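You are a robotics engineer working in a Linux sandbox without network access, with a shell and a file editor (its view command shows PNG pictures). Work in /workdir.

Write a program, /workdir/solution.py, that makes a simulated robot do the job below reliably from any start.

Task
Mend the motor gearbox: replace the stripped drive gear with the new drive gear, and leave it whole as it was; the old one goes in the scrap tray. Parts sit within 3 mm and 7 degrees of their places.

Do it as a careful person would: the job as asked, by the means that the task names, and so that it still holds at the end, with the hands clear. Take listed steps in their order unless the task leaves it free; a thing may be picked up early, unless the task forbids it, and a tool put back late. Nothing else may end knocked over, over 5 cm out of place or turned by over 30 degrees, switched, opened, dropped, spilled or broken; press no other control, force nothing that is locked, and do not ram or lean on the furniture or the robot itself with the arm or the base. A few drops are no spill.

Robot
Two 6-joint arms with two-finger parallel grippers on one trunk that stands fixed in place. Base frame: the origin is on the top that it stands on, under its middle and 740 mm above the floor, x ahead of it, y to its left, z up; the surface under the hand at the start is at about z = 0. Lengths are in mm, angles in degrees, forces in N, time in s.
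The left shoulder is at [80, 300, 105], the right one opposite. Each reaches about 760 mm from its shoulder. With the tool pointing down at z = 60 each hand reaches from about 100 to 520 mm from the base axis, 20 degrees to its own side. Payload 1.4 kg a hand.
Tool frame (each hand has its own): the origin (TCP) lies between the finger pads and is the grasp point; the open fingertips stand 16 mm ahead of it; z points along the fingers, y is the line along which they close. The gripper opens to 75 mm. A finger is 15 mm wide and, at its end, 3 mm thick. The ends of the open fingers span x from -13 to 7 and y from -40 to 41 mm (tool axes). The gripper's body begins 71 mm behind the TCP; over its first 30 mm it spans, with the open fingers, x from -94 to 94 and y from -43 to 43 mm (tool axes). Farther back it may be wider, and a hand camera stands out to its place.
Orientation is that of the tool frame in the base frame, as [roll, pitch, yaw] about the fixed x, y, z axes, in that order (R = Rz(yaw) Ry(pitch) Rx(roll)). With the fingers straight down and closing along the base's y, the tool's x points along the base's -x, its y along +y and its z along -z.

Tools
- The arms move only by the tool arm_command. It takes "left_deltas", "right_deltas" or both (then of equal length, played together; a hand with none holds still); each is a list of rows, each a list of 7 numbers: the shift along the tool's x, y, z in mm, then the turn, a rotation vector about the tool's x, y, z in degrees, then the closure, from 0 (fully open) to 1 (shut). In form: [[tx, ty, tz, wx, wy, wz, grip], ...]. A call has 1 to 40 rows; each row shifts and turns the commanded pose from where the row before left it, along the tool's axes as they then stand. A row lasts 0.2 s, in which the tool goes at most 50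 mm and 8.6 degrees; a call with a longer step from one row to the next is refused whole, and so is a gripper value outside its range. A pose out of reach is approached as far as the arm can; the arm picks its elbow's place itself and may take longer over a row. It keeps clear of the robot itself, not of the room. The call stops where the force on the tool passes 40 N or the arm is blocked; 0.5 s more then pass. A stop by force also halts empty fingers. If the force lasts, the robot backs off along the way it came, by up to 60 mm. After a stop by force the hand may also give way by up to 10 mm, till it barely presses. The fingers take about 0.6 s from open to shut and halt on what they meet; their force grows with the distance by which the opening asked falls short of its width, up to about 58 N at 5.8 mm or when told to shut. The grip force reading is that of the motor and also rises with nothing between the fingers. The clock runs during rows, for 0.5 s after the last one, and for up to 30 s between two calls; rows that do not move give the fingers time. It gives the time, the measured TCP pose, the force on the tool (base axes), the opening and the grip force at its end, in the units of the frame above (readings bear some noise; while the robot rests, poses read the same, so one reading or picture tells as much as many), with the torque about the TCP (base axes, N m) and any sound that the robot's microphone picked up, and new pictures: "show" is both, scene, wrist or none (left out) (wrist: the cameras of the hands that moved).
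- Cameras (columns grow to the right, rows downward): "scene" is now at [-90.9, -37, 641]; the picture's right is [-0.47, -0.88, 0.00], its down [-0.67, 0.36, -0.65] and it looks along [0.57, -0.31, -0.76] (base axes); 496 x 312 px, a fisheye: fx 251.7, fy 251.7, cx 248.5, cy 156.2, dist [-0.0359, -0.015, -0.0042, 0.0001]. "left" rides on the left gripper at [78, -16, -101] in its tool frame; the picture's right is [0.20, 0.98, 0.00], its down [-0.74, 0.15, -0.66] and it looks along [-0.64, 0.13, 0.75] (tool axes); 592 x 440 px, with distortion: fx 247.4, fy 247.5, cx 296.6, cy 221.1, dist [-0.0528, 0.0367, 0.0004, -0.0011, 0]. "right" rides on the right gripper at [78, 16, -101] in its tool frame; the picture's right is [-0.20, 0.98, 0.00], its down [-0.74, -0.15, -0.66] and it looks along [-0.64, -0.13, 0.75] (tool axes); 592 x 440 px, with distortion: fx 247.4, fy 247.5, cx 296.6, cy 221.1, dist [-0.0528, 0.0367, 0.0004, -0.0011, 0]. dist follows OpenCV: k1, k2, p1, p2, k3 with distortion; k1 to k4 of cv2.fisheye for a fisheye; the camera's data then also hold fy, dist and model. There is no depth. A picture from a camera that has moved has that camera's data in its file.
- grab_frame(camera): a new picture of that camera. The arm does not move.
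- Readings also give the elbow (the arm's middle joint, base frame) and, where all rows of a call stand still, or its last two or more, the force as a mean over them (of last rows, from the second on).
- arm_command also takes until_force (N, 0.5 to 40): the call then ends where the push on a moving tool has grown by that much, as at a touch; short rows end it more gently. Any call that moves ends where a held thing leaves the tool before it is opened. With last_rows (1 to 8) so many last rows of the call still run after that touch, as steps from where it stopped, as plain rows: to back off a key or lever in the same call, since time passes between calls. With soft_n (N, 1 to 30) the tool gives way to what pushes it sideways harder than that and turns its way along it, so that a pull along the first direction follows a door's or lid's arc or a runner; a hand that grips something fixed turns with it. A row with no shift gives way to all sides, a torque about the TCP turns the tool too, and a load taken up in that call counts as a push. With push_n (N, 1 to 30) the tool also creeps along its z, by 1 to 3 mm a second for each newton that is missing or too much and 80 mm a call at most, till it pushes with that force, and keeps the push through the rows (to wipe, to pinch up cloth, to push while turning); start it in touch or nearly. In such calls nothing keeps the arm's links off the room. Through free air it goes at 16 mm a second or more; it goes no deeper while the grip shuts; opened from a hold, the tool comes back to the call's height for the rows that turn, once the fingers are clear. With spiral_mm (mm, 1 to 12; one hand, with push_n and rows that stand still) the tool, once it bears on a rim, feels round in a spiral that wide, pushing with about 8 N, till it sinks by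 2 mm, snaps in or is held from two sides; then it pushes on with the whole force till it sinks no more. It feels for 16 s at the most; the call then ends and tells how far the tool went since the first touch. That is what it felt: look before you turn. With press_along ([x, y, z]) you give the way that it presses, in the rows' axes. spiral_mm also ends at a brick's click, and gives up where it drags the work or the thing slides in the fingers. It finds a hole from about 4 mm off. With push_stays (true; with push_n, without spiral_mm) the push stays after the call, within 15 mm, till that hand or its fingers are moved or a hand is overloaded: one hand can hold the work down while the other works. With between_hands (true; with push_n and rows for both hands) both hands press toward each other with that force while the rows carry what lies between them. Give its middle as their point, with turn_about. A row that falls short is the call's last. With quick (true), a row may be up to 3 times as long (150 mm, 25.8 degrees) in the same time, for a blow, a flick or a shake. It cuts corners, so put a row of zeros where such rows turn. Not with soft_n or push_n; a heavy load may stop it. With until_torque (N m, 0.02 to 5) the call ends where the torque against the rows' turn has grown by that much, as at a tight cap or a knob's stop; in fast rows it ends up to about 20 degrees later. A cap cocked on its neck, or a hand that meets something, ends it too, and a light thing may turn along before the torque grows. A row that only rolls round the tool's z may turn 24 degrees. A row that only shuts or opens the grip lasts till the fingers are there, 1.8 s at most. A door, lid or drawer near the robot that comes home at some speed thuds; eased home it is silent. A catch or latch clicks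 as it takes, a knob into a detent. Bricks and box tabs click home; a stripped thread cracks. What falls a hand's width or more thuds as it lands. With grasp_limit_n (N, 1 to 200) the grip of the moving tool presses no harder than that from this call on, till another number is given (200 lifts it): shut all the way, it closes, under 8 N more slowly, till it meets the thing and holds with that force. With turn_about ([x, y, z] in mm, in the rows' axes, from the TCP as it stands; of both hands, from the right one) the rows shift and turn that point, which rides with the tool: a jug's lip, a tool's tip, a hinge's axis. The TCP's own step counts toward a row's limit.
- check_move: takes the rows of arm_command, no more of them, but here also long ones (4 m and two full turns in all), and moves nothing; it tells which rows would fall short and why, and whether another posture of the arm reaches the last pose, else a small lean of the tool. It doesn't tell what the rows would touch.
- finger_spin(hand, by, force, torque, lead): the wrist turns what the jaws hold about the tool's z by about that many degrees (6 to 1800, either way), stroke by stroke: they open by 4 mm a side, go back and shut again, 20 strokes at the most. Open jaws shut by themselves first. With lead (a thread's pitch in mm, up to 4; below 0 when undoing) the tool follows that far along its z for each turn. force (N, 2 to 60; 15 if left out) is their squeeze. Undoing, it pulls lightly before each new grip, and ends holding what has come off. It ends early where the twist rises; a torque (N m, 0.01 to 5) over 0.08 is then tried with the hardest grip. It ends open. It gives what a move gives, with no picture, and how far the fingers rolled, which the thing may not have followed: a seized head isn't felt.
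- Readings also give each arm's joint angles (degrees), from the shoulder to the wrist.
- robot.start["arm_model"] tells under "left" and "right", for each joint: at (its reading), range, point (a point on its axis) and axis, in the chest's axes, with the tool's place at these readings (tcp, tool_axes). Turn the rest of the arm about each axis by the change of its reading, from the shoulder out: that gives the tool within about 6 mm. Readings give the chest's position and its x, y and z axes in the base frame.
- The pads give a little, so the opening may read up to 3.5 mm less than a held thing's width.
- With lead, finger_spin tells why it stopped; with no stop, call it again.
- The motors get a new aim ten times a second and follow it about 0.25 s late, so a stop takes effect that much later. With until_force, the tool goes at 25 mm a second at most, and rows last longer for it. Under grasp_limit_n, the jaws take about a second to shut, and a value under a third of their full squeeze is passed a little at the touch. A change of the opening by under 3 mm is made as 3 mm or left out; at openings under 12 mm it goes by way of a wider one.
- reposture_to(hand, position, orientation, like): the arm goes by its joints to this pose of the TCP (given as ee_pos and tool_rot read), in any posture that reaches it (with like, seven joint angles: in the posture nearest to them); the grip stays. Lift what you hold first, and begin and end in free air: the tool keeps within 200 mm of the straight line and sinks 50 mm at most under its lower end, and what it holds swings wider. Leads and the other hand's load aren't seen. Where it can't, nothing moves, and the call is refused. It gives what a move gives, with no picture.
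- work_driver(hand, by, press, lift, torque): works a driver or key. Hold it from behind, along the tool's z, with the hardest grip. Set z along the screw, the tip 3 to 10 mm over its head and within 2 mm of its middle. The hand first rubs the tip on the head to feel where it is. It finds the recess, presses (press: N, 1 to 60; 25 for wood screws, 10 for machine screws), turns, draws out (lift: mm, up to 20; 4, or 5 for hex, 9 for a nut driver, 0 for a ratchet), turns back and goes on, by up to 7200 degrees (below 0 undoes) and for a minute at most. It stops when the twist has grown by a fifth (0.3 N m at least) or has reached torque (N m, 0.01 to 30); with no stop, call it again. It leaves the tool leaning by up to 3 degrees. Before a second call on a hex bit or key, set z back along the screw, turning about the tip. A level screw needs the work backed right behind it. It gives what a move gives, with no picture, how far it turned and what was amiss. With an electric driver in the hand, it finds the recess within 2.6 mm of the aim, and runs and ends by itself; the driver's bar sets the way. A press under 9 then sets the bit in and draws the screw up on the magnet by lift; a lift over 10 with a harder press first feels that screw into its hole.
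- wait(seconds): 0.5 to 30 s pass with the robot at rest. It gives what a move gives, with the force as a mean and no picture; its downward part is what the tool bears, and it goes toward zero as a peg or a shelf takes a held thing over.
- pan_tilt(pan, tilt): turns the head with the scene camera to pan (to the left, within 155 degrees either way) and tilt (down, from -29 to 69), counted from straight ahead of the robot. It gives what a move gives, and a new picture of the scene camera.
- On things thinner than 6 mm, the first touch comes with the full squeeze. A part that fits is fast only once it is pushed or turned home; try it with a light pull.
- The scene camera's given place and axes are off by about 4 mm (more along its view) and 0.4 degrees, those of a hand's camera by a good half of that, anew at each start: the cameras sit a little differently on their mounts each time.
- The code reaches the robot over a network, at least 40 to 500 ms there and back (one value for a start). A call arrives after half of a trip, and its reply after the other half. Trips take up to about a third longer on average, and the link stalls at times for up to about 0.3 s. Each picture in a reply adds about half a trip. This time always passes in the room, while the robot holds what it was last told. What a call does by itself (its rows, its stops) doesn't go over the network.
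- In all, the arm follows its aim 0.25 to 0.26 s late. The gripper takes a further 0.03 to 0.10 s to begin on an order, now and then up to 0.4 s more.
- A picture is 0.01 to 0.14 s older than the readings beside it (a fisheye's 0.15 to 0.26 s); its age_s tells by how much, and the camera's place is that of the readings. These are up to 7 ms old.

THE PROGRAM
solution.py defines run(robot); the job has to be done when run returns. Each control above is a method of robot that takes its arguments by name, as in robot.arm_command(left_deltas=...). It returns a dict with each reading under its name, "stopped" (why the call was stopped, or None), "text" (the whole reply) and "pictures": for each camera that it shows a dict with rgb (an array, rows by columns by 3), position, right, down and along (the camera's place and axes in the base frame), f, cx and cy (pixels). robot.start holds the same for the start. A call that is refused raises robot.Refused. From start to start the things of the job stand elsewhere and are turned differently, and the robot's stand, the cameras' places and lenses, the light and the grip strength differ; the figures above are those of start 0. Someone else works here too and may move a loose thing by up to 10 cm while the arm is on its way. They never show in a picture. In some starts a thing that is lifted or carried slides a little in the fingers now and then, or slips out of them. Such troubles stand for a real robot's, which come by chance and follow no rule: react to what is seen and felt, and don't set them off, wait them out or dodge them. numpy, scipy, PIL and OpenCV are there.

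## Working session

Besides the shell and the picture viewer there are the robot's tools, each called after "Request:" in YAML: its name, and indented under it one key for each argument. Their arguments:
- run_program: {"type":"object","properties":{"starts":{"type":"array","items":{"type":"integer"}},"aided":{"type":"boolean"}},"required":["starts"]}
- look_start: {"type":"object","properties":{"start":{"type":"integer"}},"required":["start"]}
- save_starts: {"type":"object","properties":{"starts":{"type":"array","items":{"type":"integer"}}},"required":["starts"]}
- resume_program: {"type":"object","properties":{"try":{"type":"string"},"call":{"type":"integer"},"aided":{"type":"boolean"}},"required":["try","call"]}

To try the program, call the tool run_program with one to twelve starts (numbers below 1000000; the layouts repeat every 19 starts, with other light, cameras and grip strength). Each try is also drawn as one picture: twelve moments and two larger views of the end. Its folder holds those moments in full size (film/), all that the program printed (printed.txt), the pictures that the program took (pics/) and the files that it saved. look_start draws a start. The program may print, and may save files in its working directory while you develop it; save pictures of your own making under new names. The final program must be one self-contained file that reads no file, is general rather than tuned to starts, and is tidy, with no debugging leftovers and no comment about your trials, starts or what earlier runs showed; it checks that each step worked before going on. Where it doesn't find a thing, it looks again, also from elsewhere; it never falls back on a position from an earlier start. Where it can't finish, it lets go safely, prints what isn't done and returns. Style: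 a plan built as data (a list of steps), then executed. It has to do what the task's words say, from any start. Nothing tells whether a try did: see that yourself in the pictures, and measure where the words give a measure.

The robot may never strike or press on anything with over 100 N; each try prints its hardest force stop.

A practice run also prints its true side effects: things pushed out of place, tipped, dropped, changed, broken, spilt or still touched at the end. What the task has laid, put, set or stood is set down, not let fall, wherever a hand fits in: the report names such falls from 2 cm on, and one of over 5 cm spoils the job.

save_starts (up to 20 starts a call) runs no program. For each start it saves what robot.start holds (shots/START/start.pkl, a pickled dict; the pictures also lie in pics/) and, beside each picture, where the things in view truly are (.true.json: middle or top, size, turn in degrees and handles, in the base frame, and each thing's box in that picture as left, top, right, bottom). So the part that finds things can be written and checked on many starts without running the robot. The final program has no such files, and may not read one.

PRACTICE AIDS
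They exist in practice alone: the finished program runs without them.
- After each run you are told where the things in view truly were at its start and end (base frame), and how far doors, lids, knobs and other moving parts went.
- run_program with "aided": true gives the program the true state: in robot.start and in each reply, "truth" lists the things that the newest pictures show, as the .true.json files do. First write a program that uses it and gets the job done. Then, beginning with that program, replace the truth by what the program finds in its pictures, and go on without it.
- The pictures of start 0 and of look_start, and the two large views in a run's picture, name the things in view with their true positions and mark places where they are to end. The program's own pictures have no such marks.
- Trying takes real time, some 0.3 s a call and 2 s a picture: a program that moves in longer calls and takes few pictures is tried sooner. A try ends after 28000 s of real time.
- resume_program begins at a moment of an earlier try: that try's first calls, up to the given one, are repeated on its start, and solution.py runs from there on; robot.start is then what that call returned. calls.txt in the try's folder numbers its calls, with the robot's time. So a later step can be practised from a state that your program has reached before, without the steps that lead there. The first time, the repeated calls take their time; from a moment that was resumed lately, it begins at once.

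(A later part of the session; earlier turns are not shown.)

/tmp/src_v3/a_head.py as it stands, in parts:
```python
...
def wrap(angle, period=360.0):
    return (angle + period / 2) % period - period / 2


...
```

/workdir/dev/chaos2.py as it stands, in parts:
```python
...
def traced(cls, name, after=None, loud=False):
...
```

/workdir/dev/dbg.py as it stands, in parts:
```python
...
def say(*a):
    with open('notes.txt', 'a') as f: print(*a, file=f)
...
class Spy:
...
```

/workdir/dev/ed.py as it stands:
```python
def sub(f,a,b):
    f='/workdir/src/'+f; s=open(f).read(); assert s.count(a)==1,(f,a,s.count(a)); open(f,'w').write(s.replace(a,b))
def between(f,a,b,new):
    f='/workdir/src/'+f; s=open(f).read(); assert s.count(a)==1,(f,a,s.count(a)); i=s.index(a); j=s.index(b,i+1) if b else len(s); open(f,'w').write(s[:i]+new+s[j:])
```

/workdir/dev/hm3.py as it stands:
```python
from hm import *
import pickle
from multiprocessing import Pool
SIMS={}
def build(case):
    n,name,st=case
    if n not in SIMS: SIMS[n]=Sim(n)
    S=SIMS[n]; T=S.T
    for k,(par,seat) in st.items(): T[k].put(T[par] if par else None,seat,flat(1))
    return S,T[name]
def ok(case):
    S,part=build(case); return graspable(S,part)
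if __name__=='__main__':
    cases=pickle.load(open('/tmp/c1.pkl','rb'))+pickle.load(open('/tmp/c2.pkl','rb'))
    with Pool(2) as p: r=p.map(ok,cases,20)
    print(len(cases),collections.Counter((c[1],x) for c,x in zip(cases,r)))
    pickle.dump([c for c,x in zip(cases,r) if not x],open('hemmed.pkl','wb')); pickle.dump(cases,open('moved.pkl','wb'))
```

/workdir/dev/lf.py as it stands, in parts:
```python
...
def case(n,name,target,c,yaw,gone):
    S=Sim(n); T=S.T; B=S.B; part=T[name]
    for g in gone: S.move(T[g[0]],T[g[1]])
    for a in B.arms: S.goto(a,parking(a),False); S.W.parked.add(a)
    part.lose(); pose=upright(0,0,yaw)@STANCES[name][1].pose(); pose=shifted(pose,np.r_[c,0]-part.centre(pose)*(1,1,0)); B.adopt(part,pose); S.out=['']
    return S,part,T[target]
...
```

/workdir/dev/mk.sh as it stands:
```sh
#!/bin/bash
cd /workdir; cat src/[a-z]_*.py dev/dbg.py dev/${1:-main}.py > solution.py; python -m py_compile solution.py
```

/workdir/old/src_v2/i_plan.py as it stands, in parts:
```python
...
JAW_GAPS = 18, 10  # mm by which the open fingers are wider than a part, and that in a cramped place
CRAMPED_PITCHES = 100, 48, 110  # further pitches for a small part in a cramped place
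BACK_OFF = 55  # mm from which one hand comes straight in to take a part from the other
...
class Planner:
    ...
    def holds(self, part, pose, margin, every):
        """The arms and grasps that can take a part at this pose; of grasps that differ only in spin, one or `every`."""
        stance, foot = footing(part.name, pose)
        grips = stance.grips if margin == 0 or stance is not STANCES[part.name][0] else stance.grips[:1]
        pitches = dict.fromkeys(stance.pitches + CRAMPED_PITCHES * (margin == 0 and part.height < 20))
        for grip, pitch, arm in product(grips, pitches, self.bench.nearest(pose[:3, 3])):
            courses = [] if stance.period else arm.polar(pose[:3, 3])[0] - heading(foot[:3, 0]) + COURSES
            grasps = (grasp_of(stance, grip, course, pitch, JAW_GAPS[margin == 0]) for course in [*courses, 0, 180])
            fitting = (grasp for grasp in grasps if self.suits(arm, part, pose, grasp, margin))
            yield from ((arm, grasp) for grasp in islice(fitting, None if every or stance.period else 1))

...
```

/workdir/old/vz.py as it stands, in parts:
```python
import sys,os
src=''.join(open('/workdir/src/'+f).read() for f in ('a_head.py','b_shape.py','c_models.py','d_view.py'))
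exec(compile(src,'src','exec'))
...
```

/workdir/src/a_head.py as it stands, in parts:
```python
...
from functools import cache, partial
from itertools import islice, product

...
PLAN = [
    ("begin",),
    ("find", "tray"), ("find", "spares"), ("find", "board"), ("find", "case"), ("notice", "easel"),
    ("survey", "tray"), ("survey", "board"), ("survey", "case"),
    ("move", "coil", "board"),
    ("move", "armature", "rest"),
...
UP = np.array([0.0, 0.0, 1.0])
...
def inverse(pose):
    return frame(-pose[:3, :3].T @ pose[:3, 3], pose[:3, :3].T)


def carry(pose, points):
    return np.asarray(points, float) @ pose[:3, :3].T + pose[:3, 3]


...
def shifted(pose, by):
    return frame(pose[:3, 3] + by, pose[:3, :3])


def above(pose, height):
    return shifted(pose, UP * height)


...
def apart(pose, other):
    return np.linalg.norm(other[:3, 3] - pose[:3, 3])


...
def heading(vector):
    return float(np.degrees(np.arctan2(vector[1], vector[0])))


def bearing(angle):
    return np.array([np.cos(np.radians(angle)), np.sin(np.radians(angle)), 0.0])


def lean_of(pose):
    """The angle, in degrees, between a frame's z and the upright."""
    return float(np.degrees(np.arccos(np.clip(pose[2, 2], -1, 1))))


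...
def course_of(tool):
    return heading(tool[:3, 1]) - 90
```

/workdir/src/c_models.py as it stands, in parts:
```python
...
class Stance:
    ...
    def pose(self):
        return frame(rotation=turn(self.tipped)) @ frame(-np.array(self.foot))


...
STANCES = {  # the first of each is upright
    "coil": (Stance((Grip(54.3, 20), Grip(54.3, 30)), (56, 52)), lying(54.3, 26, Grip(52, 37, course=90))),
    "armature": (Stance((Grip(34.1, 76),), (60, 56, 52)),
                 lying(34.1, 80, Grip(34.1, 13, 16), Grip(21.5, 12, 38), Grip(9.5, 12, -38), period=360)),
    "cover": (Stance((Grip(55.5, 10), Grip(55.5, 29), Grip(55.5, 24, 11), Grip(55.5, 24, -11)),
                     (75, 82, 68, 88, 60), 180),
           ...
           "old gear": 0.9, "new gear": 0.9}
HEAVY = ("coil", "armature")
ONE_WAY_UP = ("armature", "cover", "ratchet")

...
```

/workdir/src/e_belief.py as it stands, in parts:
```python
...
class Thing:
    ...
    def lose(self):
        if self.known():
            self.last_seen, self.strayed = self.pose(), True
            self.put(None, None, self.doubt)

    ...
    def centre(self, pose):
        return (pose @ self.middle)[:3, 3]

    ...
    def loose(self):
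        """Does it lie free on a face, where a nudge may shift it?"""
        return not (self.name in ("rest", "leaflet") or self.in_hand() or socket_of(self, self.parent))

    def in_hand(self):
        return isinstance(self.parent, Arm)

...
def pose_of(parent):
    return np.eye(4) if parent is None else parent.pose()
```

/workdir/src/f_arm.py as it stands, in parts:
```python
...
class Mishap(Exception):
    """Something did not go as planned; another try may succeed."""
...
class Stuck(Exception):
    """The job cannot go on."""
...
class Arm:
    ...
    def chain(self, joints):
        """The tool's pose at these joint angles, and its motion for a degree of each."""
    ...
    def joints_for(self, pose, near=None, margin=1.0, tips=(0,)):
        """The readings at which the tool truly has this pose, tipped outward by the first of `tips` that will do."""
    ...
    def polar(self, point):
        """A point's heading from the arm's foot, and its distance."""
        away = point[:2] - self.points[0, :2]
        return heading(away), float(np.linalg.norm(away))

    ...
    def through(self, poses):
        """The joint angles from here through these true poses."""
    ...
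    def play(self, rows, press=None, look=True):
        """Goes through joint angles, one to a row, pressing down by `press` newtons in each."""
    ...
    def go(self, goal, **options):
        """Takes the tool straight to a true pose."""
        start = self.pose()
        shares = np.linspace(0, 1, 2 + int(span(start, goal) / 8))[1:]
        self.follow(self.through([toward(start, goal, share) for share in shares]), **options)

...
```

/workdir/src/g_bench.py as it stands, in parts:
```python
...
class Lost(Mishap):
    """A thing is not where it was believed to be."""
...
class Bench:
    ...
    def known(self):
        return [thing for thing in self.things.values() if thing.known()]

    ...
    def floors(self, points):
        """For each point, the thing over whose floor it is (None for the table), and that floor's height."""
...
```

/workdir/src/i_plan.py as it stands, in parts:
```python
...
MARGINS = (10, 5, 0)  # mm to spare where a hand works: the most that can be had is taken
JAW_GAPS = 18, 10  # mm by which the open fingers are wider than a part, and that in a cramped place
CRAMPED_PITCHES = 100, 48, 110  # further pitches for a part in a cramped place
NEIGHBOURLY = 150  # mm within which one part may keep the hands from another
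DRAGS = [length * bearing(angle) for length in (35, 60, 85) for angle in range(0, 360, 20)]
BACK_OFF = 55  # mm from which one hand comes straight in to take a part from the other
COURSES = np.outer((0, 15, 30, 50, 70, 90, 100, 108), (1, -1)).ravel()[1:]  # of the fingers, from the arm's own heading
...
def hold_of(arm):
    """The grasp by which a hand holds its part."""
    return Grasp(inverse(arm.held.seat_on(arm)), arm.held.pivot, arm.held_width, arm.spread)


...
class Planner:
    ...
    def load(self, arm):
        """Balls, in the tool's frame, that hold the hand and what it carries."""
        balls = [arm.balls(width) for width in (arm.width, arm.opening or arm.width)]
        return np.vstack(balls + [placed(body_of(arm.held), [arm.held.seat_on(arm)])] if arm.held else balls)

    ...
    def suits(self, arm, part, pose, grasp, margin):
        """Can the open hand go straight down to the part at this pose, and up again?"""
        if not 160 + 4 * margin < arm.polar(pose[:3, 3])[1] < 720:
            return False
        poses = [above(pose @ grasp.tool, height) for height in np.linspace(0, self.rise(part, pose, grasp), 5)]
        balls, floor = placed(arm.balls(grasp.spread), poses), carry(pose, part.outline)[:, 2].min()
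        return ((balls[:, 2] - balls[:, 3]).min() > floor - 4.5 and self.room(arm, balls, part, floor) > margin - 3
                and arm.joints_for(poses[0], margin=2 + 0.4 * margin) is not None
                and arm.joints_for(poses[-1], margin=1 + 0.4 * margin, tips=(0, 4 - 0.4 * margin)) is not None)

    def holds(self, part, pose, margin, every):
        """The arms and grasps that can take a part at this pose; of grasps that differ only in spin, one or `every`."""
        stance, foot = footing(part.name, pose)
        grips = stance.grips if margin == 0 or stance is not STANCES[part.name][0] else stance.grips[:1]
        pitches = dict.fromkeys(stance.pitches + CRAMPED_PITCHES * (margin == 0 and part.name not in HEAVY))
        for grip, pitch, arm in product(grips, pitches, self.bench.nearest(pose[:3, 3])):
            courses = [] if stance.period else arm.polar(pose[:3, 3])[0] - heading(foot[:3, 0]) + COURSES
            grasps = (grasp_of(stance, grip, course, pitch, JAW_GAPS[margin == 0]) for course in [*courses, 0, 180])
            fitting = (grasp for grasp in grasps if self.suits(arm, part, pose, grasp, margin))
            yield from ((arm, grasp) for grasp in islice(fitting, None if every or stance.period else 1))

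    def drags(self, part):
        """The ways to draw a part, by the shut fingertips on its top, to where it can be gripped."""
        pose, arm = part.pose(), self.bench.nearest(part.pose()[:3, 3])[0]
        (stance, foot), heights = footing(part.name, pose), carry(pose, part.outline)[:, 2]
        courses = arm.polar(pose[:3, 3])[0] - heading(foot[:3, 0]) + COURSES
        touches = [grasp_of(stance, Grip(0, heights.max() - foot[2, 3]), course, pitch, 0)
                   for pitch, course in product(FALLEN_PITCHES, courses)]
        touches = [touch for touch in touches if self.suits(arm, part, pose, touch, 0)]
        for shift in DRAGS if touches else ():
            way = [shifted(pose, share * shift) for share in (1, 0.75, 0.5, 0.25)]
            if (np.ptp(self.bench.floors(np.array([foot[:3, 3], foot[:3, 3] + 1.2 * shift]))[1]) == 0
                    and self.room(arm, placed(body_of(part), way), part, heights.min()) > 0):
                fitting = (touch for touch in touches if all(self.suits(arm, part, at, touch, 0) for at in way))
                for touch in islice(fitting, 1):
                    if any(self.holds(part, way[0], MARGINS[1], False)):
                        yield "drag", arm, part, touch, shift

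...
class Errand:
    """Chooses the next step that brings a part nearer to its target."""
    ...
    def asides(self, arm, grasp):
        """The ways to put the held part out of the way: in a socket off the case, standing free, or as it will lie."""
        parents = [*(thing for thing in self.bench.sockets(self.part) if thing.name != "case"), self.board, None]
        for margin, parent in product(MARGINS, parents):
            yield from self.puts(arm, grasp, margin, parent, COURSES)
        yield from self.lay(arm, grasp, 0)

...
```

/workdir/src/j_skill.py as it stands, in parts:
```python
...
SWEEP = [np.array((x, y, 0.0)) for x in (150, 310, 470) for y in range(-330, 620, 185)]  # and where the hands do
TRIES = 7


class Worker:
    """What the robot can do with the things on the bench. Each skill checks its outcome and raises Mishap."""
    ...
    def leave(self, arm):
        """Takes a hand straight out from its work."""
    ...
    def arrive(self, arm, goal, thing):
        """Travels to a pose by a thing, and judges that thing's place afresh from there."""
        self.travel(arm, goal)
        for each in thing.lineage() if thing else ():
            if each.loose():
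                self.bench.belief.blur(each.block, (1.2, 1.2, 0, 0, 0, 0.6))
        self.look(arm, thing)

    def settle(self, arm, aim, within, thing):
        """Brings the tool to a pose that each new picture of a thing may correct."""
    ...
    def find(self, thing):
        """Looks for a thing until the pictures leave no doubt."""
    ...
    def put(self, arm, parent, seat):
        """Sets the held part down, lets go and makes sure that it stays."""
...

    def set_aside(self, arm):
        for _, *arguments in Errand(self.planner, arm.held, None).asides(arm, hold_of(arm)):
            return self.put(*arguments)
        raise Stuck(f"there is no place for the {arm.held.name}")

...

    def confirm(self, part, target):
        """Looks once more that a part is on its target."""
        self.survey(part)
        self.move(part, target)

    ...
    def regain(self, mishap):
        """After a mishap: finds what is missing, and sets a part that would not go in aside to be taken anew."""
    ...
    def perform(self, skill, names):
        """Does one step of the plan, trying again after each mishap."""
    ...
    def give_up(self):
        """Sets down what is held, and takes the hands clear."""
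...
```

```bash
cd /workdir/dev; cat dbg.py main.py chaos2.py; cat chaos2_tail.py | head -60
```

```text
# ---- development only
import pickle, time, re
np.set_printoptions(suppress=True, linewidth=200, precision=2)
LOGF = None
def say(*a):
    with open('notes.txt', 'a') as f: print(*a, file=f)
def keep(tag, item):
    with open('log.pkl', 'ab') as f: pickle.dump((tag, item), f)
class Spy:
    def __init__(s, robot): s._r = robot; s.start = robot.start; s.Refused = robot.Refused; s.n = 0; s.last = robot.start; s.truth = {}; s._t(robot.start)
    def _t(s, r):
        for t in r.get('truth', []): s.truth[t['name']] = t
    def __getattr__(s, k):
        f = getattr(s._r, k)
        def call(**kw):
            r = f(**kw); s.n += 1; s.last = r; s._t(r)
            rows = kw.get('left_deltas') or kw.get('right_deltas') or []
            heard = [l for l in r['text'].split('\n') if 'heard' in l]
            side = 'right' if 'right_deltas' in kw else 'left'
            say(f'  #{s.n} {k} {len(rows)}', {a: b for a, b in kw.items() if 'deltas' not in a and b != 'none'}, 't', r.get('time_s'), side, r.get(side + '_ee_pos'), 'F', r.get(side + '_contact_force'), 'w', r.get(side + '_grip_width'), r.get(side + '_grasp_force'), r.get('stopped') or '',
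                [l for l in r['text'].split('\n') if not re.match(r'(left|right)_|time_s|chest|head pan', l)][:6] if r.get('stopped') or 'reach' in r['text'] or 'spiral_mm' in kw else '', *heard)
            if heard: print('#%d' % s.n, *heard)
            return r
        return call
def overlay(pic, edges, sc=2, flip=True):
    im = cv2.resize(np.ascontiguousarray(pic['rgb'][:, :, ::-1]), None, fx=sc, fy=sc, interpolation=cv2.INTER_CUBIC)
    miss = getattr(edges, 'miss', np.zeros(len(edges.pixels))); worth = getattr(edges, 'worth', np.ones(len(edges.pixels)))
    for p, m, w in zip(edges.pixels, miss, worth):
        c = (0, 255, 0) if abs(m) < 1 and w > 0.25 else (255, 0, 255)
        q = np.round((p + 0.5) * sc - 0.5).astype(int); k = 2 if sc >= 2 else 1
        if 0 <= q[0] < im.shape[1] and 0 <= q[1] < im.shape[0]: im[q[1]:q[1] + k, q[0]:q[0] + k] = c
    return np.ascontiguousarray(im[::-1, ::-1]) if flip and pic['model'] != 'fisheye' else im
def wrap(angle, period=360.0): return (angle + period / 2) % period - period / 2
TN = {'case': 'drill gear case', 'board': 'strip-down board', 'spares': 'spares board', 'tray': 'scrap tray', 'coil': 'field coil', 'armature': 'armature', 'cover': 'gear cover',
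      'bearing': 'ball bearing', 'ratchet': 'hammer ratchet', 'spacer': 'spindle spacer', 'old gear': 'stripped drive gear', 'new gear': 'drive gear'}
SPY = None
def pname(p): return getattr(p, 'name', getattr(p, 'side', None))
_look = Bench.look
def look(s, camera, **k):
    t0 = time.process_time(); arm = isinstance(camera, Arm); before = camera.eye(); bp = camera.pose() if arm else before
    view = _look(s, camera, **k)
    err = ''
    for t in SPY.last.get('truth', []):
        for k, v in TN.items():
            th = s.things[k]
            if v == t['name'] and th.known() and (th is camera.held or th is FOCUS[0] or th is FOCUS[1]):
                p = th.pose(); c = carry(p, UP * (th.height / 2 if k in STANCES else t['centre'][2]))
                err += ' %s%s t%s/%.1f' % (k, (c - t['centre']).round(1), t['tilt'], lean_of(p))
    say('LOOK', SPY.n, pname(camera) or 'head', '%.1fs' % (time.process_time() - t0), ' '.join('%s %.2f' % (t.name, f) for t, f in s.seen.items()), 'moved', gap_between(bp, camera.pose() if arm else camera.eye()).round(1),
        'held %s' % s.belief.mean[camera.held.block].round(1) if camera.held else '', 'ERR' + err if err else '')
    im = camera.picture['rgb'][:, :, ::-1]
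    if view.scene:
        e = sight(view, *zip(*view.scene))
        if len(e.body): e.miss, e.worth = e.match(view, 0.8)
        im = overlay(camera.picture, e, 2)
    cv2.imwrite('v%03d%s.jpg' % (SPY.n, '' if arm else 'h'), im, [cv2.IMWRITE_JPEG_QUALITY, 70])
    keep('look', dict(n=SPY.n, side=pname(camera) or 'scene', pic={k: (cv2.imencode('.jpg', v, [cv2.IMWRITE_JPEG_QUALITY, 95])[1] if k == 'rgb' else v) for k, v in camera.picture.items()}, eye=camera.eye(), truth=dict(SPY.truth),
                      **(dict(mount=camera.mount, width=camera.width, joints=camera.joints) if arm else {}),
                      things={t.name: (t.pose(), pname(t.parent)) for t in s.known()}))
    return view
Bench.look = look
FOCUS = [None, None]
def traced(cls, name, after=None, loud=False):
    f = getattr(cls, name)
    def g(s, *a, **k):
        label = [pname(x) if isinstance(x, (Thing, Arm)) else x for x in a if isinstance(x, (Thing, Arm, int, float, bool, str))]
        if name == 'take': FOCUS[:] = a[1], a[1].lineage()[0]
        if name == 'put': FOCUS[:] = a[0].held, a[1].lineage()[0] if a[1] else None
        if name == 'find': FOCUS[:] = a[0], None
        say('>>', name, *label, '#%d' % SPY.n); t0 = time.process_time()
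        try: r = f(s, *a, **k)
        except (Mishap, Stuck) as m:
            say('!!', name, *label, m)
            if not getattr(m, 'told', 0): m.told = 1; print('#%d' % SPY.n, name, *label, '-', m)
            raise
        if after: say('<<', name, after(s, r, *a), '%.0fs' % (time.process_time() - t0))
        if loud and loud(s, r, *a): print('#%d' % SPY.n, name, *label, after(s, r, *a) if after else '')
        return r
    setattr(cls, name, g)
def where(th): return (th.centre(th.pose()).round(), 'lean %.0f' % lean_of(th.pose()), 'yaw %.0f' % heading(th.pose()[:3, 0]), pname(th.parent)) if th.known() else None
for n_ in ('move', 'take', 'seize', 'survey', 'park', 'regain', 'give_up'): traced(Worker, n_)
traced(Worker, 'feel', loud=lambda *a: True)
traced(Worker, 'hand_over', loud=lambda *a: True)
traced(Worker, 'put', lambda s, r, arm, parent, seat: (pname(parent), seat[:3, 3].round(), round(lean_of(seat))), loud=lambda s, r, arm, parent, seat: parent is None)
traced(Worker, 'find', lambda s, r, th: where(th), loud=lambda s, r, th: th.last_seen is not None)
traced(Worker, 'notice', lambda s, r, th: where(th), loud=lambda s, r, th: not th.known())
traced(Worker, 'settle', lambda s, r, arm, aim, *a: gap_between(aim(), arm.pose()).round(1))
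traced(Worker, 'lower', lambda s, r, arm, aim, *a: gap_between(aim(), arm.pose()).round(1))
traced(Search, 'add', lambda s, r, *a: [(l.centre.round().tolist(), round(lean_of(l.pose)), round(l.score, 1), l.witnesses) for l in s.leads])
traced(Arm, 'find_mount', lambda s, r, *a: r, loud=lambda s, r, *a: not r)
_run = run
def run(robot):
    global SPY
    SPY = Spy(robot)
    _run(SPY)
    print('calls', SPY.n, 'time', SPY.last.get('time_s'), 'cpu %.0f' % time.process_time())
TN = {'case': 'drill gear case', 'board': 'strip-down board', 'spares': 'spares board', 'tray': 'scrap tray', 'coil': 'field coil', 'armature': 'armature', 'cover': 'gear cover',
      'bearing': 'ball bearing', 'ratchet': 'hammer ratchet', 'spacer': 'spindle spacer', 'old gear': 'stripped drive gear', 'new gear': 'drive gear'}
SPY = None
def pname(p): return getattr(p, 'name', getattr(p, 'side', None))
_look = Bench.look
def look(s, camera, **k):
    t0 = time.process_time(); arm = isinstance(camera, Arm); before = camera.eye(); bp = camera.pose() if arm else before
    view = _look(s, camera, **k)
    err = ''
    for t in SPY.last.get('truth', []):
        for k, v in TN.items():
            th = s.things[k]
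            if v == t['name'] and th.known() and (th is camera.held or th is FOCUS[0] or th is FOCUS[1]):
                p = th.pose(); c = carry(p, UP * (th.height / 2 if k in STANCES else t['centre'][2]))
                err += ' %s%s t%s/%.1f' % (k, (c - t['centre']).round(1), t['tilt'], lean_of(p))
    say('LOOK', SPY.n, pname(camera) or 'head', '%.1fs' % (time.process_time() - t0), ' '.join('%s %.2f' % (t.name, f) for t, f in s.seen.items()), 'moved', gap_between(bp, camera.pose() if arm else camera.eye()).round(1),
        'held %s' % s.belief.mean[camera.held.block].round(1) if camera.held else '', 'ERR' + err if err else '')
    im = camera.picture['rgb'][:, :, ::-1]
    if view.scene:
        e = sight(view, *zip(*view.scene))
        if len(e.body): e.miss, e.worth = e.match(view, 0.8)
        im = overlay(camera.picture, e, 2)
    cv2.imwrite('v%03d%s.jpg' % (SPY.n, '' if arm else 'h'), im, [cv2.IMWRITE_JPEG_QUALITY, 70])
    keep('look', dict(n=SPY.n, side=pname(camera) or 'scene', pic={k: (cv2.imencode('.jpg', v, [cv2.IMWRITE_JPEG_QUALITY, 95])[1] if k == 'rgb' else v) for k, v in camera.picture.items()}, eye=camera.eye(), truth=dict(SPY.truth),
                      **(dict(mount=camera.mount, width=camera.width, joints=camera.joints) if arm else {}),
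                      things={t.name: (t.pose(), pname(t.parent)) for t in s.known()}))
    return view
Bench.look = look
FOCUS = [None, None]
def traced(cls, name, after=None, loud=False):
    f = getattr(cls, name)
    def g(s, *a, **k):
        label = [pname(x) if isinstance(x, (Thing, Arm)) else x for x in a if isinstance(x, (Thing, Arm, int, float, bool, str))]
        if name == 'take': FOCUS[:] = a[1], a[1].lineage()[0]
        if name == 'put': FOCUS[:] = a[0].held, a[1].lineage()[0] if a[1] else None
        if name == 'find': FOCUS[:] = a[0], None
        say('>>', name, *label, '#%d' % SPY.n); t0 = time.process_time()
        try: r = f(s, *a, **k)
        except (Mishap, Stuck) as m:
            say('!!', name, *label, m)
            if not getattr(m, 'told', 0): m.told = 1; print('#%d' % SPY.n, name, *label, '-', m)
            raise
        if after: say('<<', name, after(s, r, *a), '%.0fs' % (time.process_time() - t0))
        if loud and loud(s, r, *a): print('#%d' % SPY.n, name, *label, after(s, r, *a) if after else '')
        return r
    setattr(cls, name, g)
def where(th): return (th.centre(th.pose()).round(), 'lean %.0f' % lean_of(th.pose()), 'yaw %.0f' % heading(th.pose()[:3, 0]), pname(th.parent)) if th.known() else None
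for n_ in ('move', 'take', 'seize', 'survey', 'park', 'regain', 'give_up'): traced(Worker, n_)
traced(Worker, 'feel', loud=lambda *a: True)
traced(Worker, 'hand_over', loud=lambda *a: True)
traced(Worker, 'put', lambda s, r, arm, parent, seat: (pname(parent), seat[:3, 3].round(), round(lean_of(seat))), loud=lambda s, r, arm, parent, seat: parent is None)
traced(Worker, 'find', lambda s, r, th: where(th), loud=lambda s, r, th: th.last_seen is not None)
traced(Worker, 'notice', lambda s, r, th: where(th), loud=lambda s, r, th: not th.known())
traced(Worker, 'settle', lambda s, r, arm, aim, *a: gap_between(aim(), arm.pose()).round(1))
traced(Worker, 'lower', lambda s, r, arm, aim, *a: gap_between(aim(), arm.pose()).round(1))
traced(Search, 'add', lambda s, r, *a: [(l.centre.round().tolist(), round(lean_of(l.pose)), round(l.score, 1), l.witnesses) for l in s.leads])
traced(Arm, 'find_mount', lambda s, r, *a: r, loud=lambda s, r, *a: not r)
_run = run
def run(robot):
    global SPY
    SPY = Spy(robot)
    _run(SPY)
    print('calls', SPY.n, 'time', SPY.last.get('time_s'), 'cpu %.0f' % time.process_time())
# ---- practice only: grips tall parts higher than believed, and makes a ring seem hemmed in, to try the recovery
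DUE = {}
def take(s, arm, part, grasp):
    say('>> take', arm.side, part.name, '#%d' % SPY.n); FOCUS[:] = part, part.lineage()[0]
    s.seize(arm, part, grasp, UP, s.planner.rise(part, part.pose(), grasp))
    by = DUE.pop(part.name, 0)
    if by:
        print('#%d SLIDE' % SPY.n, part.name, round(by)); arm.held = None; arm.bear(0); arm.grip(arm.spread, look=False); goal = above(arm.pose(), by)
        for _ in range(2): arm.go(goal, pace=8, look=False)
        arm.grip(0, look=False); arm.held, arm.held_width = part, arm.width; arm.bear(WEIGHTS[part.name])
    s.leave(arm); s.look(arm)
Worker.take = take
_holds = Planner.holds
def holds(s, part, *a):
    return iter(()) if DUE.get('hem') == part.name and DUE['left'] else _holds(s, part, *a)
Planner.holds = holds
_room = Worker.make_room
def make_room(s, part):
    r = _room(s, part); DUE['left'] = DUE['left'] - 1 if r else 0; print('#%d make_room' % SPY.n, r); return r
Worker.make_room = make_room
def run(robot):
    global SPY, CH
    SPY = Spy(robot); CH = np.random.default_rng(int(abs(robot.start['pictures']['scene']['position'][0]) * 1000)); w = Worker(SPY)
    blind, hem, all_slides = CH.random() < 0.35, CH.random() < 0.4, SLIDES[:]; print('blind', blind, 'hem', hem)
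    for number, (skill, *names) in enumerate(PLAN):
        DUE.clear(); n0 = SPY.n; SLIDES[:] = all_slides
        if skill == 'move' and names[0] in ('coil', 'armature', 'cover') and CH.random() < 0.6:
            DUE[names[0]] = CH.uniform(7, {'coil': 25, 'armature': 21, 'cover': 31}[names[0]])
            if blind and names[0] == 'cover': SLIDES[:] = []
        if hem and names == ['spacer', 'case']: DUE.update(hem='spacer', left=3)
        due = bool(DUE)
        try:
            w.perform(skill, names)
            if due: print('   OK', *names, SPY.n - n0, 'calls')
        except Stuck as reason:
            print('   FAILED', *names, reason); w.give_up(); break
    print('calls', SPY.n, 'time', SPY.last.get('time_s'), 'cpu %.0f' % time.process_time())
# ---- practice only: grips tall parts higher than believed, and makes a ring seem hemmed in, to try the recovery
DUE = {}
def take(s, arm, part, grasp):
    say('>> take', arm.side, part.name, '#%d' % SPY.n); FOCUS[:] = part, part.lineage()[0]
    s.seize(arm, part, grasp, UP, s.planner.rise(part, part.pose(), grasp))
    by = DUE.pop(part.name, 0)
    if by:
        print('#%d SLIDE' % SPY.n, part.name, round(by)); arm.held = None; arm.bear(0); arm.grip(arm.spread, look=False); goal = above(arm.pose(), by)
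        for _ in range(2): arm.go(goal, pace=8, look=False)
        arm.grip(0, look=False); arm.held, arm.held_width = part, arm.width; arm.bear(WEIGHTS[part.name])
    s.leave(arm); s.look(arm)
Worker.take = take
_holds = Planner.holds
def holds(s, part, *a):
    return iter(()) if DUE.get('hem') == part.name and DUE['left'] else _holds(s, part, *a)
Planner.holds = holds
_room = Worker.make_room
def make_room(s, part):
    r = _room(s, part); DUE['left'] = DUE['left'] - 1 if r else 0; print('#%d make_room' % SPY.n, r); return r
Worker.make_room = make_room
def run(robot):
    global SPY, CH
    SPY = Spy(robot); CH = np.random.default_rng(int(abs(robot.start['pictures']['scene']['position'][0]) * 1000)); w = Worker(SPY)
    blind, hem, all_slides = CH.random() < 0.35, CH.random() < 0.4, SLIDES[:]; print('blind', blind, 'hem', hem)
    for number, (skill, *names) in enumerate(PLAN):
        DUE.clear(); n0 = SPY.n; SLIDES[:] = all_slides
        if skill == 'move' and names[0] in ('coil', 'armature', 'cover') and CH.random() < 0.6:
            DUE[names[0]] = CH.uniform(7, {'coil': 25, 'armature': 21, 'cover': 31}[names[0]])
            if blind and names[0] == 'cover': SLIDES[:] = []
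        if hem and names == ['spacer', 'case']: DUE.update(hem='spacer', left=3)
        due = bool(DUE)
        try:
            w.perform(skill, names)
            if due: print('   OK', *names, SPY.n - n0, 'calls')
        except Stuck as reason:
            print('   FAILED', *names, reason); w.give_up(); break
    print('calls', SPY.n, 'time', SPY.last.get('time_s'), 'cpu %.0f' % time.process_time())
```

```bash
cd /workdir/dev; cat > /tmp/e.py <<'EOF'
import sys; sys.path.insert(0,'/workdir/dev')
from ed import *
sub('i_plan.py','''(margin == 0 and part.name not in HEAVY))''','''(margin == 0 and part.height < 20))''')
sub('i_plan.py','''# further pitches for a part in a cramped place''','''# further pitches for a small part in a cramped place''')
sub('c_models.py','''HEAVY = ("coil", "armature")
''','')
sub('i_plan.py','''DRAGS = [length * bearing(angle) for length in (35, 60, 85) for angle in range(0, 360, 20)]
''','''DRAGS = [length * bearing(angle) for length in (35, 60, 85) for angle in range(0, 360, 20)]
''')
sub('i_plan.py','''        if not 160 + 4 * margin < arm.polar(pose[:3, 3])[1] < 720:''','''        if not NEAREST[margin > 0] + 4 * margin < arm.polar(pose[:3, 3])[1] < 720:''')
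sub('i_plan.py','''JAW_GAPS = 18, 10 ''','''NEAREST = 125, 160  # mm from its foot at which an arm works with nothing to spare, and otherwise
JAW_GAPS = 18, 10 ''')
sub('i_plan.py','''    def drags(self, part):
''','''    def within_grasp(self, part, overlooked=()):
        """Can a part be gripped where it is, if the `overlooked` parts are thought away?"""
        self.overlooked = overlooked
        within = any(self.holds(part, part.pose(), 0, False))
        self.overlooked = ()
        return within

    def clearings(self, part):
        """The ways to take up a neighbour that keeps the hands from a part; those that are enough come first."""
        near = [other for other in self.bench.known() if other.name in STANCES and other is not part
                and other.loose() and apart(other.pose(), part.pose()) < NEIGHBOURLY]
        near.sort(key=lambda other: (not self.within_grasp(part, [other]), apart(other.pose(), part.pose())))
        for other in near if self.within_grasp(part, near) else ():
            holds = (hold for margin in MARGINS for hold in self.holds(other, other.pose(), margin, False))
            yield from (("take", arm, other, grasp) for arm, grasp in islice(holds, 1))

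    def drags(self, part):
''')
between('j_skill.py','''    def set_aside(self, arm):''','''    def confirm(self''','''    def set_aside(self, arm, clear_of=None):
        """Puts the held part down wherever there is room, but not next to the part `clear_of`."""
        for _, _, parent, seat in Errand(self.planner, arm.held, None).asides(arm, hold_of(arm)):
            if clear_of is None or apart(pose_of(parent) @ seat, clear_of.pose()) > NEIGHBOURLY:
                return self.put(arm, parent, seat)
        raise Stuck(f"there is no place for the {arm.held.name}")

    def drag(self, arm, part, touch, shift):
        """Presses the shut fingertips lightly on a part, draws it along by `shift` and finds it anew."""
        def aim(height):
            return above(part.pose() @ touch.tool, height)

        arm.opening = 0
        self.arrive(arm, aim(30), part)
        self.exits[arm] = UP, aim(30)[2, 3]
        self.settle(arm, partial(aim, 8), 1.3, part)
        start, shares = aim(0), np.linspace(0, 1, 2 + int(np.linalg.norm(shift) / 4))[1:]
        arm.go(start, pace=5, press=DRAG_PRESS, look=False)
        arm.play(arm.through([shifted(start, share * shift) for share in shares])[1:], press=DRAG_PRESS, look=False)
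        self.leave(arm)
        part.lose()
        self.find(part)
        if apart(part.last_seen, part.pose()) < 10:
            raise Mishap(f"the {part.name} does not follow the fingertips")

    def next_step(self, part, target):
        """The next step for a part, or None if none is needed; after each failure a later choice is taken."""
        steps = list(islice(Errand(self.planner, part, target).steps(), 1 + 2 * self.failures))
        if not steps and part.in_hand():
            raise Mishap(f"the {part.name} cannot be brought to its place as it is held")
        if not steps and target is self.bench.things["tray"] is self.bench.floors(part.centre(part.pose())[None])[0][0]:
            return None
        remedies = chain(self.planner.clearings(part), self.planner.drags(part))
        steps = steps or list(islice(remedies, self.failures // 2))
        if not steps:
            raise Lost(part, "cannot be gripped where it seems to be")
        return steps[-1]

    def move(self, part, target):
        """Takes a part to its target: by way of the table or the other hand where no single grasp will do."""
        for _ in range(12):
            for arm in self.bench.arms:
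                if arm.held not in (None, part):
                    self.set_aside(arm, clear_of=part)
            step = self.next_step(part, target) if part.strayed or part.parent is not target else None
            if step is None:
                return
            getattr(self, step[0])(*step[1:])
        raise Mishap(f"the {part.name} does not get to its place")

''')
sub('j_skill.py','''TRIES = 7
''','''DRAG_PRESS = 4.0
TRIES = 8
''')
sub('a_head.py','from itertools import islice, product','from itertools import chain, islice, product')
EOF
python /tmp/e.py; export OMP_NUM_THREADS=1; cat > hm6.py <<'EOF'
from hm3 import *
def one(case):
    S,part=build(case); T=S.T; arm=S.B.arms[0]; P=S.P
    if arm.polar(part.pose()[:3,3])[1]>165 and len(sys.argv)>1: return ''
    t0=time.time(); g=next(P.holds(part,part.pose(),0,False),None)
    if g:
        tool=part.pose()@g[1].tool; r='grip course %d pitch %d joints %s'%(wrap(course_of(tool)-arm.polar(tool[:3,3])[0]),np.degrees(np.arctan2(-tool[2,2],tool[:3,2]@bearing(course_of(tool)))),arm.joints_for(tool).round())
    else:
        s=next(chain(P.clearings(part),P.drags(part)),None); r=s and (s[0],s[2].name)
    return '%2d %-8s %s reach %d %s %.0fs\n'%(case[0],part.name,carry(inverse(T['board'].pose()),part.pose()[:3,3]).round()[:2],arm.polar(part.pose()[:3,3])[1],r,time.time()-t0)
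if __name__=='__main__':
    with Pool(2) as p: print(''.join(p.map(one,pickle.load(open('hemmed.pkl','rb')),4)))
    print(Sim(0).B.arms[0].limits)
EOF
time PYTHONPATH=.:$PYTHONPATH timeout 570 python hm6.py near
```

```text
 0 ratchet  [ 70. -54.] reach 133 grip course 50 pitch 80 joints [-23. -30. 148.  55.  97.  46.] 0s
 0 ratchet  [ 65. -45.] reach 144 grip course 50 pitch 80 joints [-23. -27. 146.  54.  97.  46.] 0s
 0 ratchet  [ 74. -41.] reach 145 grip course 50 pitch 80 joints [-19. -26. 146.  53.  97.  46.] 0s
 0 cover    [ 80. -21.] reach 163 ('drag', 'cover') 3s
 1 spacer   [   1. -104.] reach 155 grip course 50 pitch 80 joints [-29. -24. 145.  52.  97.  46.] 0s
 2 spacer   [ -65. -105.] reach 152 grip course 50 pitch 80 joints [-53. -24. 145.  52.  97.  46.] 0s
 2 spacer   [-55. -99.] reach 151 grip course 50 pitch 80 joints [-49. -25. 145.  53.  97.  46.] 0s
13 spacer   [ 64. -82.] reach 148 grip course 50 pitch 80 joints [-25. -25. 146.  53.  97.  46.] 0s
15 ratchet  [-63. -94.] reach 156 grip course 50 pitch 80 joints [-19. -23. 144.  52.  97.  46.] 0s

[[-148.  173.]
 [ -88.  118.]
 [   2.  175.]
 [ -88.   88.]
 [   2.  178.]
 [-118.  118.]]
real	0m11.487s
user	0m20.204s
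sys	0m0.260s
```

```bash
cd /workdir/dev; cat > /tmp/e.py <<'EOF'
import sys; sys.path.insert(0,'/workdir/dev')
from ed import *
sub('i_plan.py','''NEAREST[margin > 0] + 4 * margin <''','''min(125 + 11 * margin, 200) <''')
sub('i_plan.py','''NEAREST = 125, 160  # mm from its foot at which an arm works with nothing to spare, and otherwise
''','')
EOF
python /tmp/e.py; cat > chaos3.py <<'EOF'
# ---- practice only: drags parts into hemmed places, to try the drag and the recovery
def told_drag(s, arm, part, touch, shift, _drag=Worker.drag):
    p0 = part.pose(); tool = p0 @ touch.tool; FOCUS[:] = part, None; say('>> drag', part.name, '#%d' % SPY.n); n = SPY.n
    try: _drag(s, arm, part, touch, shift)
    finally:
        if part.known(): print('#%d DRAG' % n, part.name, 'pitch %d' % np.degrees(np.arctan2(-tool[2, 2], tool[:3, 2] @ bearing(course_of(tool)))), 'dir %d' % wrap(heading(shift) - course_of(tool)), 'asked', shift[:2].round(), 'got', (part.pose() - p0)[:3, 3].round(), 'lean %d' % lean_of(part.pose()), 'on board', carry(inverse(s.bench.things['board'].pose()), part.pose()[:3, 3]).round())
Worker.drag = told_drag
traced(Worker, 'set_aside', lambda s, r, arm: '', loud=lambda *a: True)
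def hem(w, part):
    P = w.planner; keep, real = DRAGS[:], P.holds
    DRAGS[:] = [CH.uniform(50, 115) * bearing(CH.uniform(0, 360)) for _ in range(50)]
    def bad(part, pose, margin, every): return [True] if P.bench.arms[0].polar(pose[:3, 3])[1] < 158 or not any(real(part, pose, 0, False)) else []
    P.holds = bad; step = next(P.drags(part), None)
    if step is None:
        P.holds = lambda *a: [True]; step = next(P.drags(part), None)
    del P.holds; DRAGS[:] = keep
    if step: w.drag(*step[1:])
def run(robot):
    global SPY, CH
    SPY = Spy(robot); CH = np.random.default_rng(int(abs(robot.start['pictures']['scene']['position'][0]) * 1000)); w = Worker(SPY)
    for number, (skill, *names) in enumerate(PLAN):
        if names and 'gear' in names[0] or names in (['armature', 'case'], ['coil', 'case']): continue
        due = skill == 'move' and names[1] == 'case'
        try:
            if due:
                try: w.failures = 0; hem(w, w.bench.things[names[0]])
                except Mishap as m: print('   chaos:', m); w.regain(m)
            n0 = SPY.n; w.perform(skill, names)
            if due: print('   OK', *names, SPY.n - n0, 'calls')
        except Stuck as reason:
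            print('   FAILED', *names, reason); w.give_up(); break
    print('calls', SPY.n, 'time', SPY.last.get('time_s'), 'cpu %.0f' % time.process_time())
EOF
./mk.sh chaos3
```

```text
(no output)
```

Request:
run_program:
  starts: [76,79,80,85]
  aided: true

```text
start 76: the program crashed; ended at 0 s after 0 calls; force stops 0; side effects: none; picture: runs/026_start76/film.png
truly, at the start (base frame, mm): drill gear case middle [366.0, 107.0, 51.0], turned -71.0 degrees; drive gear middle [340.0, -53.0, 22.0], turned -100.0 degrees; armature middle [370.0, 95.0, 125.0], turned -71.0 degrees; field coil middle [370.0, 95.0, 136.0], turned -71.0 degrees; gear cover middle [366.0, 107.0, 86.0], turned -71.0 degrees; scrap top [268.0, -213.0, 4.0], turned -56.0 degrees; scrap tray middle [268.0, -213.0, 14.0], turned -56.0 degrees; strip-down board middle [238.0, 415.0, 33.0], turned -88.0 degrees; gearbox leaflet middle [565.0, 123.0, 133.0], turned -90.0 degrees; spares board middle [345.0, -54.0, 13.0], turned -100.0 degrees
truly, at the end (base frame, mm): drill gear case middle [366.0, 107.0, 51.0], turned -71.0 degrees; drive gear middle [340.0, -53.0, 22.0], turned -100.0 degrees; armature middle [370.0, 95.0, 125.0], turned -71.0 degrees; field coil middle [370.0, 95.0, 136.0], turned -71.0 degrees; gear cover middle [366.0, 107.0, 86.0], turned -71.0 degrees; scrap top [268.0, -213.0, 4.0], turned -56.0 degrees; scrap tray middle [268.0, -213.0, 14.0], turned -56.0 degrees; strip-down board middle [238.0, 415.0, 33.0], turned -88.0 degrees; gearbox leaflet middle [565.0, 123.0, 133.0], turned -90.0 degrees; spares board middle [345.0, -54.0, 13.0], turned -100.0 degrees
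Traceback (most recent call last):
  File "solution.py", line 2185, in <module>
    traced(Worker, 'set_aside', lambda s, r, arm: '', loud=lambda *a: True)
    ^^^^^^
NameError: name 'traced' is not defined. Did you mean: 'placed'?

start 79: the program crashed; ended at 0 s after 0 calls; force stops 0; side effects: none; picture: runs/026_start79/film.png
truly, at the start (base frame, mm): drill gear case middle [369.0, 160.0, 51.0], turned -58.0 degrees; drive gear middle [374.0, 6.0, 22.0], turned -89.0 degrees; armature middle [376.0, 149.0, 125.0], turned -58.0 degrees; field coil middle [376.0, 149.0, 136.0], turned -58.0 degrees; gear cover middle [369.0, 160.0, 86.0], turned -58.0 degrees; scrap top [388.0, -164.0, 4.0], turned -91.0 degrees; scrap tray middle [388.0, -164.0, 14.0], turned -91.0 degrees; strip-down board middle [253.0, 426.0, 33.0], turned -86.0 degrees; gearbox leaflet middle [571.0, 126.0, 133.0], turned -91.0 degrees; spares board middle [379.0, 6.0, 13.0], turned -89.0 degrees
truly, at the end (base frame, mm): drill gear case middle [369.0, 160.0, 51.0], turned -58.0 degrees; drive gear middle [374.0, 6.0, 22.0], turned -89.0 degrees; armature middle [376.0, 149.0, 125.0], turned -58.0 degrees; field coil middle [376.0, 149.0, 136.0], turned -58.0 degrees; gear cover middle [369.0, 160.0, 86.0], turned -58.0 degrees; scrap top [388.0, -164.0, 4.0], turned -91.0 degrees; scrap tray middle [388.0, -164.0, 14.0], turned -91.0 degrees; strip-down board middle [253.0, 426.0, 33.0], turned -86.0 degrees; gearbox leaflet middle [571.0, 126.0, 133.0], turned -91.0 degrees; spares board middle [379.0, 6.0, 13.0], turned -89.0 degrees
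Traceback (most recent call last):
  File "solution.py", line 2185, in <module>
    traced(Worker, 'set_aside', lambda s, r, arm: '', loud=lambda *a: True)
    ^^^^^^
NameError: name 'traced' is not defined. Did you mean: 'placed'?

start 80: the program crashed; ended at 0 s after 0 calls; force stops 0; side effects: none; picture: runs/026_start80/film.png
truly, at the start (base frame, mm): drill gear case middle [260.0, 101.0, 51.0], turned -61.0 degrees; drive gear middle [357.0, -56.0, 22.0], turned -87.0 degrees; armature middle [266.0, 89.0, 125.0], turned -61.0 degrees; field coil middle [266.0, 89.0, 136.0], turned -61.0 degrees; gear cover middle [260.0, 101.0, 86.0], turned -61.0 degrees; scrap top [379.0, -206.0, 4.0], turned -99.0 degrees; scrap tray middle [379.0, -206.0, 14.0], turned -99.0 degrees; strip-down board middle [341.0, 404.0, 33.0], turned -88.0 degrees; gearbox leaflet middle [592.0, 110.0, 133.0], turned -94.0 degrees; spares board middle [362.0, -56.0, 13.0], turned -87.0 degrees
truly, at the end (base frame, mm): drill gear case middle [260.0, 101.0, 51.0], turned -61.0 degrees; drive gear middle [357.0, -56.0, 22.0], turned -87.0 degrees; armature middle [266.0, 89.0, 125.0], turned -61.0 degrees; field coil middle [266.0, 89.0, 136.0], turned -61.0 degrees; gear cover middle [260.0, 101.0, 86.0], turned -61.0 degrees; scrap top [379.0, -206.0, 4.0], turned -99.0 degrees; scrap tray middle [379.0, -206.0, 14.0], turned -99.0 degrees; strip-down board middle [341.0, 404.0, 33.0], turned -88.0 degrees; gearbox leaflet middle [592.0, 110.0, 133.0], turned -94.0 degrees; spares board middle [362.0, -56.0, 13.0], turned -87.0 degrees
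Traceback (most recent call last):
  File "solution.py", line 2185, in <module>
    traced(Worker, 'set_aside', lambda s, r, arm: '', loud=lambda *a: True)
    ^^^^^^
NameError: name 'traced' is not defined. Did you mean: 'placed'?

start 85: the program crashed; ended at 0 s after 0 calls; force stops 0; side effects: none; picture: runs/026_start85/film.png
truly, at the start (base frame, mm): drill gear case middle [287.0, 115.0, 51.0], turned -116.0 degrees; drive gear middle [338.0, -41.0, 22.0], turned -89.0 degrees; armature middle [281.0, 104.0, 125.0], turned -116.0 degrees; field coil middle [281.0, 104.0, 136.0], turned -116.0 degrees; gear cover middle [287.0, 115.0, 86.0], turned -116.0 degrees; scrap top [410.0, -209.0, 4.0], turned -96.0 degrees; scrap tray middle [410.0, -209.0, 14.0], turned -96.0 degrees; strip-down board middle [270.0, 414.0, 33.0], turned -96.0 degrees; gearbox leaflet middle [572.0, 127.0, 133.0], turned -96.0 degrees; spares board middle [343.0, -41.0, 13.0], turned -89.0 degrees
truly, at the end (base frame, mm): drill gear case middle [287.0, 115.0, 51.0], turned -116.0 degrees; drive gear middle [338.0, -41.0, 22.0], turned -89.0 degrees; armature middle [281.0, 104.0, 125.0], turned -116.0 degrees; field coil middle [281.0, 104.0, 136.0], turned -116.0 degrees; gear cover middle [287.0, 115.0, 86.0], turned -116.0 degrees; scrap top [410.0, -209.0, 4.0], turned -96.0 degrees; scrap tray middle [410.0, -209.0, 14.0], turned -96.0 degrees; strip-down board middle [270.0, 414.0, 33.0], turned -96.0 degrees; gearbox leaflet middle [572.0, 127.0, 133.0], turned -96.0 degrees; spares board middle [343.0, -41.0, 13.0], turned -89.0 degrees
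Traceback (most recent call last):
  File "solution.py", line 2185, in <module>
    traced(Worker, 'set_aside', lambda s, r, arm: '', loud=lambda *a: True)
    ^^^^^^
NameError: name 'traced' is not defined. Did you mean: 'placed'?
```

```bash
cd /workdir/dev; mv chaos3.py chaos3_tail.py; sed -i "s/lambda s, r, arm: ''/lambda s, r, *a: ''/" chaos3_tail.py; cat main.py chaos3_tail.py > chaos3.py; ./mk.sh chaos3; cd /tmp && python -c "import runpy; print(runpy.run_path('/workdir/solution.py')['run'])"
```

```text
<function run at 0x7f850a897100>
```

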